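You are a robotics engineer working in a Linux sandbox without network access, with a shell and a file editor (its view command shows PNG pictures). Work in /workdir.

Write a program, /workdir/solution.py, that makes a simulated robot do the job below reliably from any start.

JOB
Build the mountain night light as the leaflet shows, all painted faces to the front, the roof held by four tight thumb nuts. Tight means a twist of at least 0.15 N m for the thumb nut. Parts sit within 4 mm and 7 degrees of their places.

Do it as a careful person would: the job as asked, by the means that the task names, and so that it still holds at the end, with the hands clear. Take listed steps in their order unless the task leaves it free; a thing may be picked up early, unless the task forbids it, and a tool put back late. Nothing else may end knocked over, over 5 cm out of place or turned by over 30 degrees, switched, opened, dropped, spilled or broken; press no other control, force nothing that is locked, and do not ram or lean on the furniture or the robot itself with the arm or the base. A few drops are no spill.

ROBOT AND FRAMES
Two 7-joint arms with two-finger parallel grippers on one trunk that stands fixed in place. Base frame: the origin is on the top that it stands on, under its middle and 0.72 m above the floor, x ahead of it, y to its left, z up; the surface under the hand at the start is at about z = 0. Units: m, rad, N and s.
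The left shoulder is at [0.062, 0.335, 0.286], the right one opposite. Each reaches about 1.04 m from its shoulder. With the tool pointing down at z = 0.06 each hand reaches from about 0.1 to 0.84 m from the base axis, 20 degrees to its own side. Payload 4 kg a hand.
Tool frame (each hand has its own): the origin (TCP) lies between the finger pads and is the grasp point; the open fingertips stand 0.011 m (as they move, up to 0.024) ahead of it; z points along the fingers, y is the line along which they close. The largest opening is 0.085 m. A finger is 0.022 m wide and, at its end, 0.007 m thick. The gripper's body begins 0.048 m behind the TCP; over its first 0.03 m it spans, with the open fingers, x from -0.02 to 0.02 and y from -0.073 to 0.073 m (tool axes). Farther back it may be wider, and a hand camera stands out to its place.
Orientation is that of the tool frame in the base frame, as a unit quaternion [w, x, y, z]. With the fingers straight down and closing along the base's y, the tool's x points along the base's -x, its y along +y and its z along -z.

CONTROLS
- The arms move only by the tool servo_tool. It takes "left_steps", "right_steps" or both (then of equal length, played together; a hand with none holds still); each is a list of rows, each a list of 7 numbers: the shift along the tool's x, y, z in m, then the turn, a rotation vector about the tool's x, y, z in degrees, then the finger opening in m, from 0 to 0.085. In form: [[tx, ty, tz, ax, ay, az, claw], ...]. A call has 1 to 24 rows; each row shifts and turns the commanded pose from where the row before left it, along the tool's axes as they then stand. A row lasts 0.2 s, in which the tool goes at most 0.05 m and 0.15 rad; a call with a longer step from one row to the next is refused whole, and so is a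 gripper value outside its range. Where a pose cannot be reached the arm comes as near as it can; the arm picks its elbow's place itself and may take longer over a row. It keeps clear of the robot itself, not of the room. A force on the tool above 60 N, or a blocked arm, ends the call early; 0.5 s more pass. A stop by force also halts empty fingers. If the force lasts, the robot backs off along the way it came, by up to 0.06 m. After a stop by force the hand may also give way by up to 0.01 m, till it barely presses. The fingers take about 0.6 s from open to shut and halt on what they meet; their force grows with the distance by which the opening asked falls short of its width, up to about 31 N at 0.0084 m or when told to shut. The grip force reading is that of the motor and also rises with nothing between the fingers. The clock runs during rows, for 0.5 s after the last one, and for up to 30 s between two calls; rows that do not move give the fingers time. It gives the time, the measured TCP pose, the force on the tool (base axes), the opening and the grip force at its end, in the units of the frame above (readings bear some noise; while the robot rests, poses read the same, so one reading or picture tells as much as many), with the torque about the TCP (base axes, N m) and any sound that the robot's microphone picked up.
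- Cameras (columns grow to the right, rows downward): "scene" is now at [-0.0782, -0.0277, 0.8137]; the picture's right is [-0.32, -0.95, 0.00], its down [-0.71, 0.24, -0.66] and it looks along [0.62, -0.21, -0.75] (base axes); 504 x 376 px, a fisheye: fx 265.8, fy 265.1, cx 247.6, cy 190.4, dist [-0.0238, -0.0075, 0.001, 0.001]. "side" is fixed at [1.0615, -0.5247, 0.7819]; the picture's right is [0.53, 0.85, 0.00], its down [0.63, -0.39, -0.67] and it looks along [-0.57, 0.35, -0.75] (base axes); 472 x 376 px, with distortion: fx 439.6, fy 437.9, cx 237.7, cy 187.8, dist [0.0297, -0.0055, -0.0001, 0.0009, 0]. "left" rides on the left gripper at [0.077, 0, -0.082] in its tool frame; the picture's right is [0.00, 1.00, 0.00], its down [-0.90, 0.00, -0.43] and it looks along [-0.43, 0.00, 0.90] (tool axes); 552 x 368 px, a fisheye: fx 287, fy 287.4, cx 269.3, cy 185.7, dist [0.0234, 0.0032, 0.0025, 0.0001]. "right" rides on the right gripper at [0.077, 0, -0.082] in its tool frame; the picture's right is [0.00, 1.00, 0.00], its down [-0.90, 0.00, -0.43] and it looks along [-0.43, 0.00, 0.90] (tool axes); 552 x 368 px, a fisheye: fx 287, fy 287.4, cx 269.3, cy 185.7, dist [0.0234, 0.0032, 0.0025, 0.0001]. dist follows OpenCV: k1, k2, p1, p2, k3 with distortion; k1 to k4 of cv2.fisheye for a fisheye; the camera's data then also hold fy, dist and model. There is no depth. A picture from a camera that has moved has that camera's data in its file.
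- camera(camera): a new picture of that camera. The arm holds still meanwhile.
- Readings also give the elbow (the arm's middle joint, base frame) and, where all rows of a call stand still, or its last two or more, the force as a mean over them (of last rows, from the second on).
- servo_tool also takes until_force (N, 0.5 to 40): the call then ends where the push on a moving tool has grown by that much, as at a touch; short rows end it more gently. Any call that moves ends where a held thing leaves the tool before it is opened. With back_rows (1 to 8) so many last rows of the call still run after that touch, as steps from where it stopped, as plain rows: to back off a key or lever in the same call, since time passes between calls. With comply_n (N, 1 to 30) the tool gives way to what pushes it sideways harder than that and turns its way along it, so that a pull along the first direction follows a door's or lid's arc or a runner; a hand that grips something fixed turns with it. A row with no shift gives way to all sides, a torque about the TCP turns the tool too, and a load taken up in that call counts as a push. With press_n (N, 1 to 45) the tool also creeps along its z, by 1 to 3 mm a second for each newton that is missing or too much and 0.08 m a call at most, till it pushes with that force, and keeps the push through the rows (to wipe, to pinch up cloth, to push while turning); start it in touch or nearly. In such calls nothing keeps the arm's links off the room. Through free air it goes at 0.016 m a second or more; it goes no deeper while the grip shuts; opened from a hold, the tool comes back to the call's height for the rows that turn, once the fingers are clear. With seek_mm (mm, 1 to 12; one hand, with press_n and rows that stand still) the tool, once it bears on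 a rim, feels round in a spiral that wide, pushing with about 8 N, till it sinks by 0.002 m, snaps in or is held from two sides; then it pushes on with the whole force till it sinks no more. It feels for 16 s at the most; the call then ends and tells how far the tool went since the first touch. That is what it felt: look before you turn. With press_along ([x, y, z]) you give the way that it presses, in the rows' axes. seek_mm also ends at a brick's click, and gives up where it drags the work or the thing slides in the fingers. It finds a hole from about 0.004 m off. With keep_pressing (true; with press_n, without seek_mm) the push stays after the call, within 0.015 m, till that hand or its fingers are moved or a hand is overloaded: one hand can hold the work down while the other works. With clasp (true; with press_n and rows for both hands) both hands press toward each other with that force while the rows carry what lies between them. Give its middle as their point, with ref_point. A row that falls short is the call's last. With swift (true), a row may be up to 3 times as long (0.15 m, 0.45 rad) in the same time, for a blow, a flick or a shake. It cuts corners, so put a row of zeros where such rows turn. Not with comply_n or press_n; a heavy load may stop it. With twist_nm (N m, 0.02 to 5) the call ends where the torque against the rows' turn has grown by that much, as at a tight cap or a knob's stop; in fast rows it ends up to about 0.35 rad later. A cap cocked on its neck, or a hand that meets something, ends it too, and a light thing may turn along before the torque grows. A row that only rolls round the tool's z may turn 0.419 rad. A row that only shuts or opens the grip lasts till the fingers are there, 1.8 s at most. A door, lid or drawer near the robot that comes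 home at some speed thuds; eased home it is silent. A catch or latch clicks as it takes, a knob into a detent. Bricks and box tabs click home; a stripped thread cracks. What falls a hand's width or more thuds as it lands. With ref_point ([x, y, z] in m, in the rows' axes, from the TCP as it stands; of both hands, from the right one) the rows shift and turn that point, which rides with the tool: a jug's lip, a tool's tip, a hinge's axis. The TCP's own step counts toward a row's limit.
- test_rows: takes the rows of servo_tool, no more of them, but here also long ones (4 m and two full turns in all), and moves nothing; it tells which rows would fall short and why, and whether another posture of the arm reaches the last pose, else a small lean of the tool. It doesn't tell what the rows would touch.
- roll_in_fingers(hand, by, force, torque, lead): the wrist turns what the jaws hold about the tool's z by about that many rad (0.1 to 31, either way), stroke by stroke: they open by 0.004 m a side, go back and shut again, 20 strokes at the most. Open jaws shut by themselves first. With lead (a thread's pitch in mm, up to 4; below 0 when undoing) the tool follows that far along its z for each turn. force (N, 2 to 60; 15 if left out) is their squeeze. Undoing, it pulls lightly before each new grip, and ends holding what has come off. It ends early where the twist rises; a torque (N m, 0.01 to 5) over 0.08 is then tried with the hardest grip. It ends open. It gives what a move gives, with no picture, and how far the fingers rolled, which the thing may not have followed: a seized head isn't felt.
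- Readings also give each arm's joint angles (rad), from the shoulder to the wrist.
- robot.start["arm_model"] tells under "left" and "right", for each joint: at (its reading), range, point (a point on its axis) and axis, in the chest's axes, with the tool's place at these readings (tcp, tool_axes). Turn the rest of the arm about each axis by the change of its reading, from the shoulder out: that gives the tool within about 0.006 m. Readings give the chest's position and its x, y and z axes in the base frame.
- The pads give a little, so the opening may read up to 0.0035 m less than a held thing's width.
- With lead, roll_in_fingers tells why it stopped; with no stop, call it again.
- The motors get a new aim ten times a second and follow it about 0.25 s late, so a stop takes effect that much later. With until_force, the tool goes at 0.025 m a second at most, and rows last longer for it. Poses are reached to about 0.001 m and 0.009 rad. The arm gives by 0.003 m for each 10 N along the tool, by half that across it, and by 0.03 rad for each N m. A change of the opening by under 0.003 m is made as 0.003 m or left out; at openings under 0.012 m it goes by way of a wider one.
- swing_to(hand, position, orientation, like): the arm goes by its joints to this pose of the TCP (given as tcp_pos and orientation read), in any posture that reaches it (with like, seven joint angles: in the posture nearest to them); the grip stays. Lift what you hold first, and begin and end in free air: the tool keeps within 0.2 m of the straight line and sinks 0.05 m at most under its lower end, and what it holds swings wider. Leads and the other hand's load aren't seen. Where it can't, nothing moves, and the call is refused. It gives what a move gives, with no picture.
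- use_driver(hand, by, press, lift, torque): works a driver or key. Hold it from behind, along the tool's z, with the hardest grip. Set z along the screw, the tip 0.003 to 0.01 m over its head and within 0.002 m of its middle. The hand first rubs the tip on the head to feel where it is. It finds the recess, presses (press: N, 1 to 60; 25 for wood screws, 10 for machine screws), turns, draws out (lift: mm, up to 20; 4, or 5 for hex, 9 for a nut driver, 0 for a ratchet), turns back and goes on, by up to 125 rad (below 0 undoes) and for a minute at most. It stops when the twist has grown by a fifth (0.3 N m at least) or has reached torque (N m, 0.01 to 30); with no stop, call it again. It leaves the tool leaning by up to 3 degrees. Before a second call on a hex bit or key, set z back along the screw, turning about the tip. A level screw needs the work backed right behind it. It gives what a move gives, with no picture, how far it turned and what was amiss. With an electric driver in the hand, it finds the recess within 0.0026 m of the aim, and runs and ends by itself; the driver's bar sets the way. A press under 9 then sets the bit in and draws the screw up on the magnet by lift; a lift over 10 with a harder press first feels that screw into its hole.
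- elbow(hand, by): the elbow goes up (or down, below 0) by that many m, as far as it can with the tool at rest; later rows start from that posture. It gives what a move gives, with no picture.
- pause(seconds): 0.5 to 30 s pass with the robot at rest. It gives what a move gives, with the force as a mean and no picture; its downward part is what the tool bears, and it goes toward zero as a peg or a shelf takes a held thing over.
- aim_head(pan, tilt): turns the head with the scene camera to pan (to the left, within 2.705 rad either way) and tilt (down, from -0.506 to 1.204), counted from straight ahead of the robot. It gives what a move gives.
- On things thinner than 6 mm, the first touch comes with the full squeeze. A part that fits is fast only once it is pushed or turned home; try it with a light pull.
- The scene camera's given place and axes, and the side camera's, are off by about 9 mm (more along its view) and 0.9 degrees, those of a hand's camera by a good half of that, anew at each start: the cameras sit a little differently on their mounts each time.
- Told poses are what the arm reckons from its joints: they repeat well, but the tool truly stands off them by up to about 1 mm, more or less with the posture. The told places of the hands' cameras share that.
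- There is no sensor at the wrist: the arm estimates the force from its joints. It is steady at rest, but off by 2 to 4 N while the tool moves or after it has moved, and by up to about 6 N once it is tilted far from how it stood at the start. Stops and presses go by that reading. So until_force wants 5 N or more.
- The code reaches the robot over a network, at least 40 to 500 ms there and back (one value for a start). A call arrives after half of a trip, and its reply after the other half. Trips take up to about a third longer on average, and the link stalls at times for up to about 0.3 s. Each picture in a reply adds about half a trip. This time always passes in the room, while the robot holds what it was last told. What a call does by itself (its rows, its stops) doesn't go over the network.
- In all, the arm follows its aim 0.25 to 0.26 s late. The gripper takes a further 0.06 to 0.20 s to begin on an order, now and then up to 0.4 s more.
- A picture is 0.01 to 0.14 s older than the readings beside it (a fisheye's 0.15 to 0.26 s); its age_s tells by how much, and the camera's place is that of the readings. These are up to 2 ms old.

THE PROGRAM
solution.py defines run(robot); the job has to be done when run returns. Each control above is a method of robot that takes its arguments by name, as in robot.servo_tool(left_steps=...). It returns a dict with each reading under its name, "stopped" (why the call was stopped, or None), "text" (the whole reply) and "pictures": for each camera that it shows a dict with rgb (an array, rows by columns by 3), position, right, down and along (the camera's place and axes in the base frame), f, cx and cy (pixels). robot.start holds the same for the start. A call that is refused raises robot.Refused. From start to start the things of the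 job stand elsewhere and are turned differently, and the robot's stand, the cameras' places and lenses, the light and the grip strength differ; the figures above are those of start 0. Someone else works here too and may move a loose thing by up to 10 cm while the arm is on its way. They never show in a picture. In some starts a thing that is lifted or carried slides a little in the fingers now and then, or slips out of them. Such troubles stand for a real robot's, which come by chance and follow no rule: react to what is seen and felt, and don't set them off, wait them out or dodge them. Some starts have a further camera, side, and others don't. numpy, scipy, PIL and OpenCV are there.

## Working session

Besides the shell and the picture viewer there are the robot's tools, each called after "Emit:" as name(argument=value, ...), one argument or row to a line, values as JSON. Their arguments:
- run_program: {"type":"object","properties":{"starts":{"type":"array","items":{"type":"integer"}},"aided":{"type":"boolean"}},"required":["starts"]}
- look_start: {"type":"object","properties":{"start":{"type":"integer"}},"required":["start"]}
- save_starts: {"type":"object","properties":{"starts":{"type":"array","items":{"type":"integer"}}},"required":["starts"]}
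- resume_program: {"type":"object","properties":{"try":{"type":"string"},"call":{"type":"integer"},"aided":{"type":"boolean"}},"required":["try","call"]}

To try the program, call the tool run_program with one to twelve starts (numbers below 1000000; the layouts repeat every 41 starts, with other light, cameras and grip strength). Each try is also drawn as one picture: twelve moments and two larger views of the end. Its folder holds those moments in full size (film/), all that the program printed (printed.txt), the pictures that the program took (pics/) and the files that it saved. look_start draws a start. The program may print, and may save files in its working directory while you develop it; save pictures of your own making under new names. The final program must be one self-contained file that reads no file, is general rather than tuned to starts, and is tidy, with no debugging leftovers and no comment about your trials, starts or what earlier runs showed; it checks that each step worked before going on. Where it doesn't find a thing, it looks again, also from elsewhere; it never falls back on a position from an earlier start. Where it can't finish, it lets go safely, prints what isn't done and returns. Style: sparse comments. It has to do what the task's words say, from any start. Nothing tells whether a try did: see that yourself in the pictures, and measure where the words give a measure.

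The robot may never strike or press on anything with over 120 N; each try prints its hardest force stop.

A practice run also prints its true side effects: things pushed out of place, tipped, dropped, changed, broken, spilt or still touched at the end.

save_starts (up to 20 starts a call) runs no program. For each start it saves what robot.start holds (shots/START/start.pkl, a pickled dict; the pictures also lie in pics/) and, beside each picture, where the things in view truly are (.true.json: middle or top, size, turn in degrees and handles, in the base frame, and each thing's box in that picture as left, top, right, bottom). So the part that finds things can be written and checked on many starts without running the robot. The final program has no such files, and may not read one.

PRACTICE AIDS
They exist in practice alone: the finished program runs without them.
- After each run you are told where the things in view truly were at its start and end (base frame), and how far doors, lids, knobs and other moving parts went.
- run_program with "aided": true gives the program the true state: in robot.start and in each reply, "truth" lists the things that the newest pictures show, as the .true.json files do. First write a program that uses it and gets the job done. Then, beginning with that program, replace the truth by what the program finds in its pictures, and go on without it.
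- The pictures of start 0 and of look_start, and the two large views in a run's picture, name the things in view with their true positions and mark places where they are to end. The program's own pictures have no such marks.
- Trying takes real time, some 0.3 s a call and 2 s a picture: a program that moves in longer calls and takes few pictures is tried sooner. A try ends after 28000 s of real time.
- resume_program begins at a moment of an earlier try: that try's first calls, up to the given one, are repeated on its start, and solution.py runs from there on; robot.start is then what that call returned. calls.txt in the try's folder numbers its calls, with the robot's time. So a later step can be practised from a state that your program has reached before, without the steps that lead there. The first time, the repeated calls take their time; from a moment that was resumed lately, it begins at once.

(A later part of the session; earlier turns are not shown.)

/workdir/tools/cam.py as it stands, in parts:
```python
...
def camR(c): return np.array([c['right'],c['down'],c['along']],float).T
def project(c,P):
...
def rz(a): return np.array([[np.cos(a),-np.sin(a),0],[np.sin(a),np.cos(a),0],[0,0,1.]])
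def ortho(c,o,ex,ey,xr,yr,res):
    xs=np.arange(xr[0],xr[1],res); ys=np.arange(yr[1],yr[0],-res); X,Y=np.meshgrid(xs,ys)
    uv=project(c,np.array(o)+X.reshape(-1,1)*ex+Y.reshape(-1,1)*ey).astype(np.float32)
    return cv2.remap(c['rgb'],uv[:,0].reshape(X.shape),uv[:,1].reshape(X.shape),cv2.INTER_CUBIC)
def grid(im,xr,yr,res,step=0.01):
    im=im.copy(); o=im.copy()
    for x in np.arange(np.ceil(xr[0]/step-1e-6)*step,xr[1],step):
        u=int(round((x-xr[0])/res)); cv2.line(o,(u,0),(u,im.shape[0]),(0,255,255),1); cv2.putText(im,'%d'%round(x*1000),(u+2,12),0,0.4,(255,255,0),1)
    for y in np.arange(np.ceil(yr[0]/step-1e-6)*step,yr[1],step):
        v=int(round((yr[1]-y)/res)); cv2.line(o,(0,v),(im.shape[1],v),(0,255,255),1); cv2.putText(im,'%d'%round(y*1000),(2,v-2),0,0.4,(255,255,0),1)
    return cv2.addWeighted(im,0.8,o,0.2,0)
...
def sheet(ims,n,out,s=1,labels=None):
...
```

View /workdir/view/a.png

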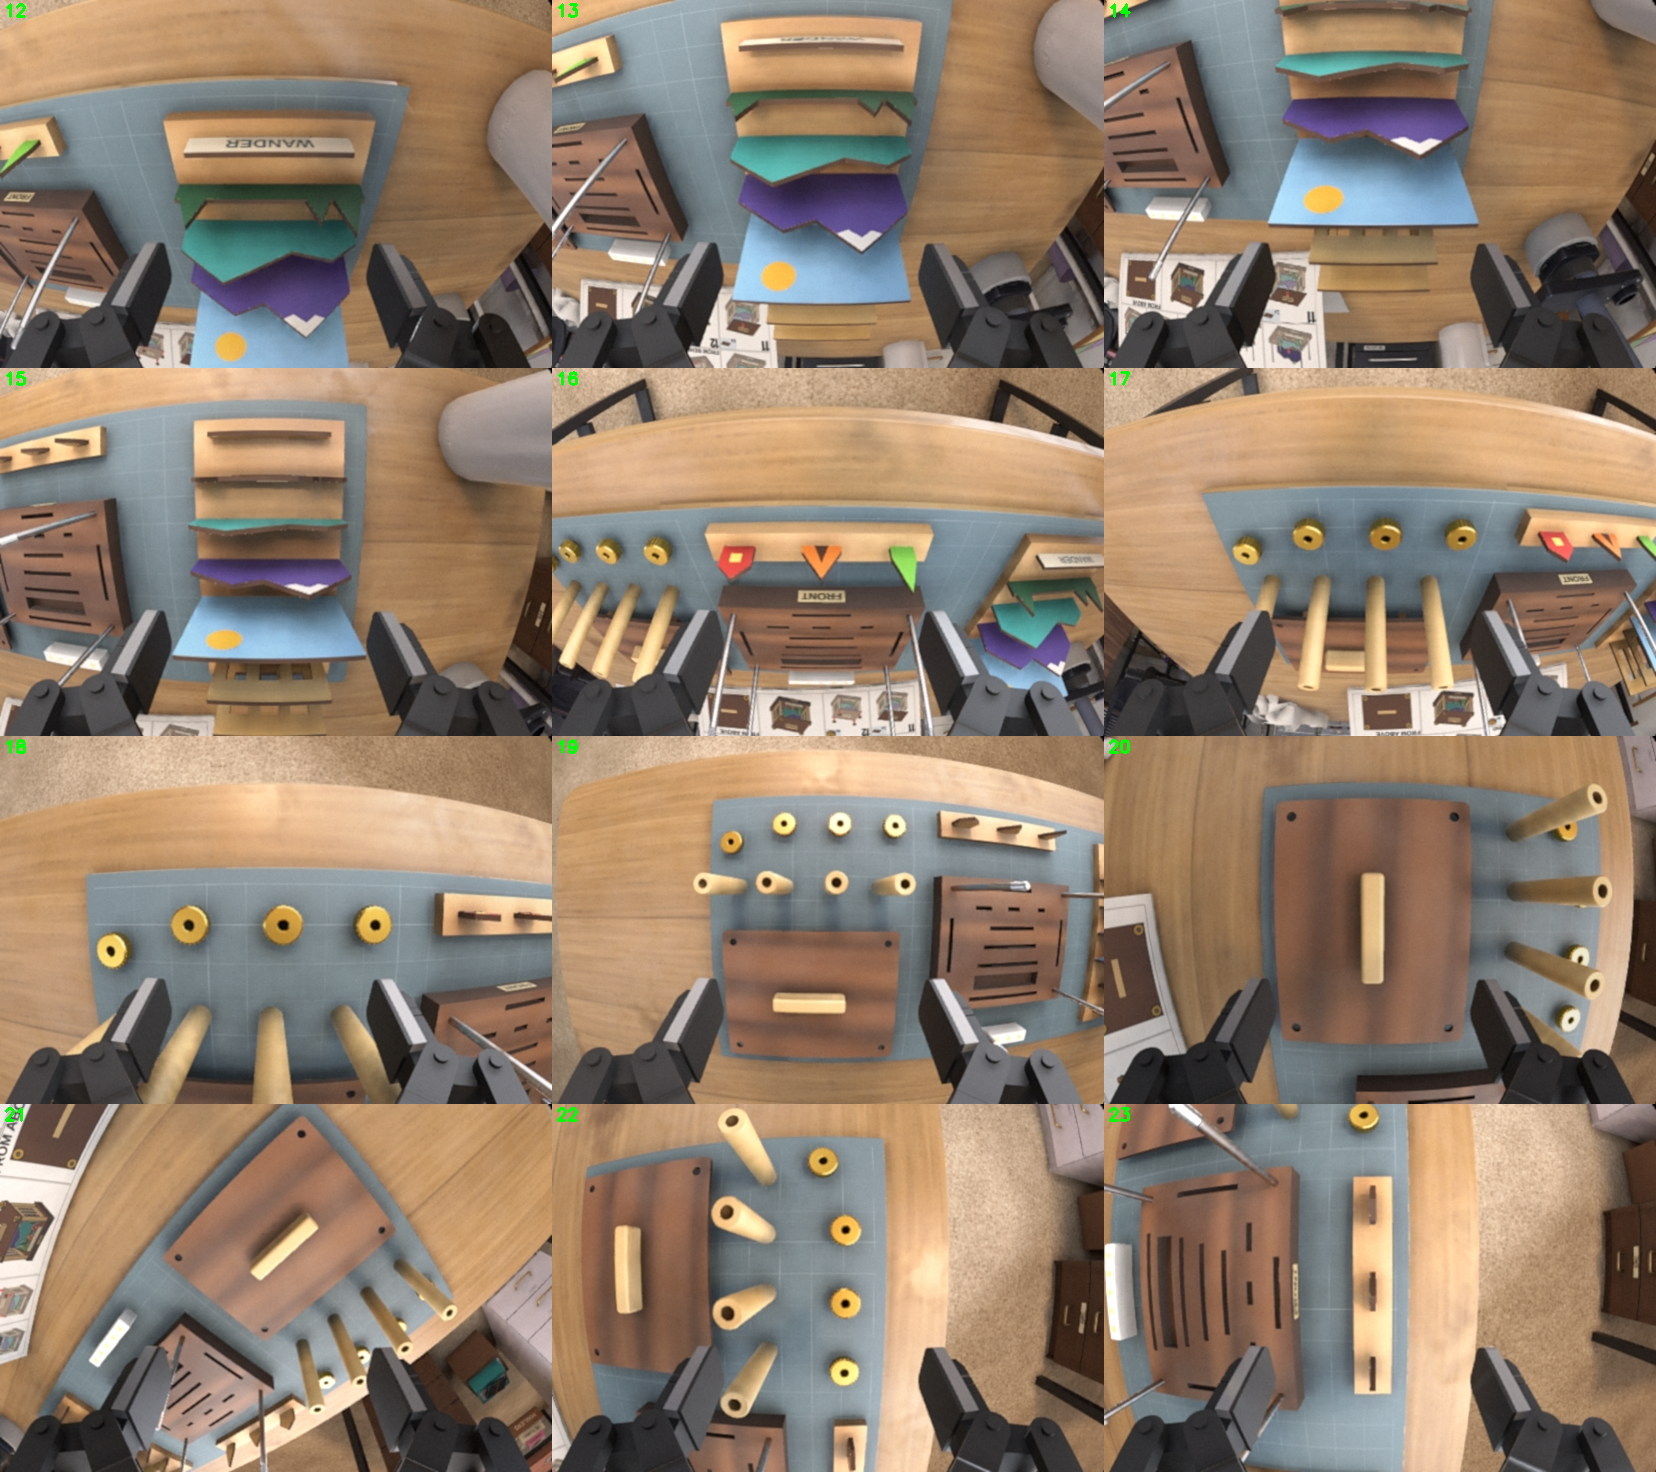

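```bash
cd /workdir; cat > tools/ba0.py <<'E'
import sys; sys.path.insert(0,'tools')
from cam import *
from scipy.spatial.transform import Rotation as Rot
from scipy.optimize import least_squares
from scipy.ndimage import map_coordinates
np.set_printoptions(suppress=True,precision=3,linewidth=170)
S=pickle.load(open('runs/005_start0/shots.pkl','rb'))
C=[s[1] for s in S]
names='title pine tent cabin forest hill mount bar sky sideL sideR'.split()
G=np.array([[0,-60,50.6,4.5],[-42,-39,11,4.5],[0,-39,16.6,4.5],[40,-39,20.6,4.5],[0,-18,62.6,4.5],[0,2,74.6,4.5],[0,22,86.6,4.5],[0,41,91,16],[0,59,98.6,4.5],[-78,0,4.5,56.6],[78,0,4.5,56.6],[0,0,180,140]],float)
def corr(c,m,pv=np.zeros(6),df=0):
    R=camR(c); c=dict(c); m=m+pv
    c['position']=np.array(c['position'])+R@m[:3]/1000; R=R@Rot.from_rotvec(m[3:],degrees=True).as_matrix()
    c['right'],c['down'],c['along']=R.T; c['f']=c['f']*(1+df/100); c['fy']=c['fy']*(1+df/100); return c
samples=[]
for k,g in enumerate(G[:11]):
    for ax in (0,1):
        L=g[2+1-ax]; n=max(1,int((L-2)/2)); 
        for sg in (-1,1):
            for t in (np.arange(n)+.5-n/2)*(L-2.5)/n/L: samples.append((k,ax,sg,t))
samples=np.array(samples); kk=samples[:,0].astype(int); ax=samples[:,1].astype(int); sg=samples[:,2]; tt=samples[:,3]
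N=np.zeros((len(kk),3)); N[np.arange(len(kk)),ax]=sg; T=np.zeros_like(N); T[np.arange(len(kk)),1-ax]=1
def pts(G):
    g=G[kk]; P=np.zeros((len(kk),3)); P[:,:2]=g[:,:2]+N[:,:2]*g[:,2:]/2+T[:,:2]*g[:,2:]*tt[:,None]; return P/1000
def world(b,P): return P@rz(np.radians(b[3])).T+b[:3]/1000
def measure(c,b,G,rng):
    P=pts(G); uv=project(c,world(b,P)); t=project(c,world(b,P+T*1e-4))-uv; n=project(c,world(b,P+N*1e-4))-uv
    t/=np.linalg.norm(t,axis=1)[:,None]; nn=np.c_[t[:,1],-t[:,0]]; nn*=np.sign((nn*n).sum(1))[:,None]
    g=c['rgb'].astype(np.float32)@np.array([.5,.35,.15],np.float32)
    s=np.arange(-rng-1,rng+1.01,.25); X=uv[:,None]+nn[:,None]*s[None,:,None]
    pr=sum(map_coordinates(g,[X[...,1]+d*t[:,1:2],X[...,0]+d*t[:,0:1]],order=1,mode='nearest') for d in(-.7,0,.7))/3
    d=pr[:,6:]-pr[:,:-6]; ss=s[3:-3]; i=d.argmax(1).clip(2,d.shape[1]-3); r=np.arange(len(i))
    a,b_,c_=d[r,i-2],d[r,i],d[r,i+2]; off=ss[i]+0.5*np.clip(.5*(a-c_)/np.minimum(a-2*b_+c_,-1e-6),-1,1)
    ok=(b_>15)&(abs(off)<rng-.3)&(uv[:,0]>5)&(uv[:,0]<547)&(uv[:,1]>5)&(uv[:,1]<363)
    return ok,uv+nn*off[:,None],nn
if __name__=='__main__':
    V=list(range(12))
    b=np.array([511.5,-171,34,2.4]); m=np.zeros(6)
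    # coarse per-view alignment by dark-slot score
    PV=np.zeros((len(V),6))
    for j,v in enumerate(V):
        c=C[v]; g=cv2.GaussianBlur(c['rgb'].astype(np.float32).mean(2),(0,0),1); P=pts(G); ui=project(c,world(b,P-N*0.002)); uo=project(c,world(b,P+N*0.002)); best=None
        for du in range(-10,11):
            for dv in range(-10,11):
                sc=np.clip(map_coordinates(g,[uo[:,1]+dv,uo[:,0]+du],order=1)-map_coordinates(g,[ui[:,1]+dv,ui[:,0]+du],order=1),-40,40).mean()
                if best is None or sc>best[0]: best=(sc,du,dv)
        PV[j,3]=np.degrees(best[2]/287); PV[j,4]=-np.degrees(best[1]/287); print(best,end=' ')
    print()
    bias=0; df=0
    for it in range(6):
        M=[measure(corr(C[v],m,PV[j],df),b,G,3 if it<3 else 2) for j,v in enumerate(V)]
        freeG=it>=2
        def unpack(x):
            Gn=G.copy()
            if freeG: Gn[:11]+=x[12+6*len(V):].reshape(11,4)
            return x[:4],x[4:10],x[10],x[11],x[12:12+6*len(V)].reshape(-1,6),Gn
        def res(x,parts=False):
            b,m,bias,df,PV,Gn=unpack(x); P=world(b,pts(Gn)); out=[]
            for j,v in enumerate(V):
                ok,uv,nn=M[j]; out.append((((project(corr(C[v],m,PV[j],df),P[ok])-uv[ok])*nn[ok]).sum(1)-bias)/0.3)
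            if parts: return out
            return np.concatenate(out+[(PV/[.3,.3,.3,.05,.05,.05]).ravel(),m/[5,5,5,.5,.5,.5],[df/0.01],[(Gn[9,0]+Gn[10,0])*10,(Gn[9,1]+Gn[10,1])*10],(Gn-G).ravel()/2])
        x0=np.r_[b,m,bias,df,PV.ravel(),np.zeros(44 if freeG else 0)]
        if it==0: x0[12:]=0; r=least_squares(res,x0,max_nfev=8); x0=r.x
        r=least_squares(res,x0,loss='soft_l1',max_nfev=15); b,m,bias,df,PV,G=unpack(r.x)
        print(it,b,m,round(bias,3),round(df,3),[(len(o),round(float(np.median(abs(o))*.3*1.48),2)) for o in res(r.x,True)])
    print(PV); 
    for n,g in zip(names,G): print(n,g)
    pickle.dump((b,m,G),open('ba0.pkl','wb'))
E
time python3 tools/ba0.py
```

```text
(np.float32(38.138664), 0, 2) (np.float32(39.323383), 0, 2) (np.float32(39.45598), 0, 2) (np.float32(39.7027), 1, 2) (np.float32(39.791214), 0, 2) (np.float32(39.89958), 0, 2) (np.float32(39.796337), 0, 2) (np.float32(39.62644), 0, 2) (np.float32(39.412464), -1, 2) (np.float32(39.136192), -1, 3) (np.float32(32.458675), 0, 2) (np.float32(26.812073), 0, 2) 
0 [ 511.917 -170.828   33.533    2.511] [-0.387 -1.749  1.394  0.111  0.123 -0.206] 0.33 0.003 [(630, 0.25), (630, 0.21), (630, 0.2), (630, 0.21), (630, 0.22), (630, 0.22), (630, 0.19), (630, 0.21), (630, 0.23), (630, 0.23), (628, 0.23), (626, 0.28)]
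1 [ 511.914 -170.829   33.524    2.535] [-0.399 -1.765  1.403  0.108  0.126 -0.234] 0.33 0.003 [(630, 0.24), (630, 0.21), (630, 0.2), (630, 0.21), (630, 0.21), (630, 0.22), (630, 0.2), (630, 0.2), (630, 0.23), (630, 0.23), (626, 0.23), (627, 0.28)]
2 [ 511.795 -170.66    33.377    2.654] [-0.368 -1.58   1.088  0.145  0.113 -0.346] -0.012 0.014 [(630, 0.44), (630, 0.65), (630, 0.57), (630, 0.52), (630, 0.47), (630, 0.46), (630, 0.56), (630, 0.49), (630, 0.59), (630, 0.57), (626, 0.48), (627, 0.55)]
3 [ 511.784 -170.643   33.916    2.713] [-0.463 -1.388  1.146  0.152  0.135 -0.401] -0.102 0.0 [(630, 0.25), (630, 0.25), (630, 0.19), (630, 0.2), (630, 0.21), (630, 0.23), (630, 0.22), (630, 0.18), (630, 0.23), (630, 0.29), (626, 0.24), (627, 0.28)]
4 [ 511.785 -170.655   33.907    2.715] [-0.473 -1.392  1.337  0.152  0.137 -0.403] -0.104 0.0 [(630, 0.2), (630, 0.18), (630, 0.11), (630, 0.12), (630, 0.16), (630, 0.17), (630, 0.13), (630, 0.13), (630, 0.13), (630, 0.18), (627, 0.17), (627, 0.19)]
5 [ 511.785 -170.654   33.9      2.717] [-0.478 -1.395  1.381  0.152  0.138 -0.404] -0.105 0.0 [(630, 0.19), (630, 0.18), (630, 0.1), (630, 0.12), (630, 0.14), (630, 0.17), (630, 0.12), (630, 0.13), (630, 0.13), (630, 0.18), (627, 0.16), (627, 0.18)]
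[[ 0.207 -0.411 -0.376 -0.091 -0.001 -0.022]
 [ 0.047 -0.059 -0.291 -0.041  0.017 -0.028]
 [ 0.06   0.006  0.113  0.012  0.042 -0.014]
 [-0.104 -0.009 -0.151 -0.    -0.008  0.006]
 [-0.069  0.042  0.246 -0.051 -0.034  0.029]
 [-0.119 -0.103  0.058 -0.02  -0.021 -0.001]
 [ 0.04   0.028 -0.009  0.003 -0.024  0.013]
 [-0.075  0.222 -0.022 -0.011 -0.005 -0.01 ]
 [-0.03   0.124 -0.197  0.073  0.029  0.031]
 [ 0.199 -0.08   0.296  0.026  0.017 -0.035]
 [-0.075 -0.019  0.129  0.024 -0.012  0.006]
 [-0.033  0.143  0.102  0.076  0.007  0.021]]
title [ -0.035 -60.032  49.866   3.472]
pine [-41.998 -38.965  10.889   3.47 ]
tent [  0.003 -38.977  15.852   3.495]
cabin [ 39.935 -39.019  19.983   3.529]
forest [ -0.039 -18.018  61.859   3.564]
hill [ 0.01   1.972 73.915  3.607]
mount [-0.004 21.891 85.921  3.559]
bar [ 0.044 40.425 90.512 15.407]
sky [ 0.063 58.9   97.988  3.684]
sideL [-77.942   0.035   3.472  55.833]
sideR [77.942 -0.035  3.75  55.875]
real	0m12.640s
user	0m18.912s
sys	0m0.404s
```

```bash
cd /workdir; cat > tools/lay.py <<'E'
import json,glob,os,numpy as np
D={}
for s in range(40):
    if not os.path.exists(f'shots/{s}/start.pkl'): continue
    T={}
    for f in glob.glob(f'shots/{s}/pics/*.true.json'):
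        for t in json.load(open(f))['things']: T[(t['name'],tuple(t['centre']))]=t
    b=[t for t in T.values() if t['name']=='night light base'][0]
    a=np.radians(b['yaw']); R=np.array([[np.cos(a),np.sin(a)],[-np.sin(a),np.cos(a)]])
    L=sorted([(t['name'],*(R@(np.array(t['centre'][:2])-b['centre'][:2])*1000)) for t in T.values()],key=lambda t:(t[0],t[1]+t[2]))
    if len(L)==16: D[s]=L
A=np.array([[l[1:] for l in L] for L in D.values()]); print(len(A))
for l,m,sd in zip(L,A.mean(0),A.std(0)): print(l[0],m.round(1),sd.round(1))
E
python3 tools/lay.py; python3 - <<'E'
import sys; sys.path.insert(0,'tools')
from ba0 import *
b,m,G=pickle.load(open('ba0.pkl','rb')); RK=rz(np.radians(b[3])); o=np.r_[b[:2]/1000,0]
def face(i,x,y,xr,zr,res=0.0002): return grid(ortho(corr(C[i],m),o+RK@[x,y,0],RK[:,0],RK[:,2],xr,zr,res),xr,zr,res)
a=face(12,-0.24,-0.0848,(-0.07,0.07),(0.01,0.08)); b2=face(12,-0.24,-0.0477,(-0.07,0.07),(0.01,0.08)); c=face(13,-0.24,-0.0106,(-0.07,0.07),(0.03,0.105)); d=face(12,-0.24,-0.1216,(-0.07,0.07),(0.0,0.07))
e=face(16,-0.0,-0.1287,(-0.08,0.0),(0.0,0.07),0.00015); f=face(16,-0.0,-0.1287,(-0.02,0.08),(0.0,0.07),0.00015)
sheet([a,b2,c,d,e,f],2,'view/a.png')
E
```

```text
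38
cabin figure [  59.9 -126.9] [0.9 0.4]
corner pillar [150. -57.] [0.6 0.7]
corner pillar [198.1 -57.1] [0.5 1.1]
corner pillar [245.9 -57. ] [0.6 1.2]
forest panel [-240.   -82.7] [0.7 1.3]
hill panel [-240.1  -45.7] [0.5 1.3]
light bar [1.000e-01 1.151e+02] [0.6 0.4]
mountain panel [-240.    -8.6] [0.5 1.3]
night light base [0. 0.] [0. 0.]
night light roof [219.9  57. ] [0.4 1.1]
pine figure [ -58.1 -126.8] [0.7 0.5]
side screen [-240.    67.3] [0.5 1.3]
side screen [-239.9  106.3] [0.6 1.4]
sky panel [-239.9   28.3] [0.4 1.3]
tent figure [-1.000e-01 -1.268e+02] [0.9 0.4]
title plate [-240.1 -119.8] [0.8 1.4]
```

View /workdir/view/a.png

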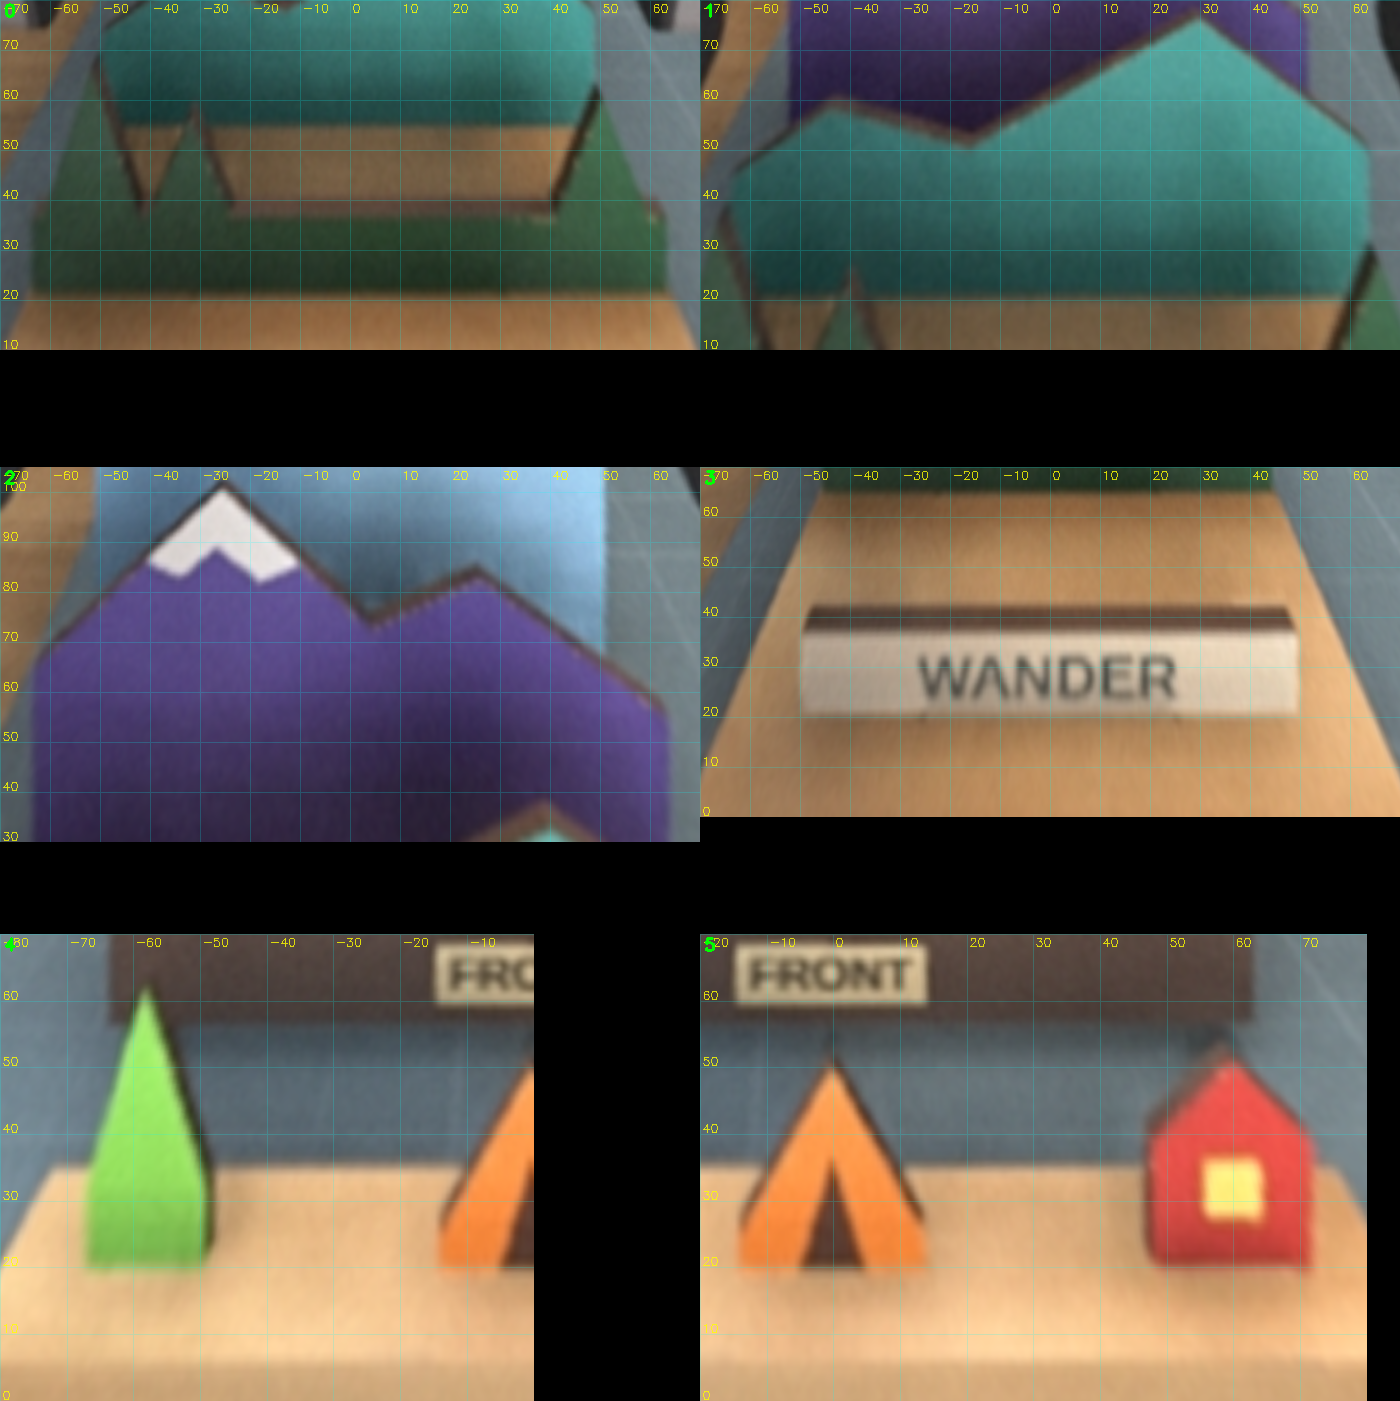

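```bash
cd /workdir
python3 - <<'E'
import sys; sys.path.insert(0,'tools')
from ba0 import *
b,m,G=pickle.load(open('ba0.pkl','rb')); RK=rz(np.radians(b[3])); o=np.r_[b[:2]/1000,0]
def top(i,z,xr,yr,res=0.0002,st=0.01): return grid(ortho(corr(C[i],m),o+[0,0,z],RK[:,0],RK[:,1],xr,yr,res),xr,yr,res,st)
def face(i,y,xr,zr,res=0.0002,st=0.01): return grid(ortho(corr(C[i],m),o+RK@[0,y,0],RK[:,0],RK[:,2],xr,zr,res),xr,zr,res,st)
ims=[top(20,0.025,(0.12,0.32),(-0.02,0.135),0.0003),top(21,0.025,(0.12,0.32),(-0.02,0.135),0.0003),top(20,0.047,(0.17,0.27),(0.02,0.09),0.00015),
top(18,0.018,(0.17,0.2),(-0.14,-0.11),0.00006,0.005),face(17,-0.123,(0.165,0.205),(0.0,0.03),0.00006,0.005),top(22,0.108,(0.225,0.265),(-0.072,-0.042),0.00006,0.005),
face(16,-0.058,(-0.1,-0.055),(0.125,0.16),0.00007,0.005),top(24,0.034,(-0.055,0.055),(0.09,0.14),0.00017),top(23,0.02,(-0.09,0.09),(-0.15,-0.10),0.00027)]
sheet(ims,3,'view/a.png')
E
```

```text
(no output)
```

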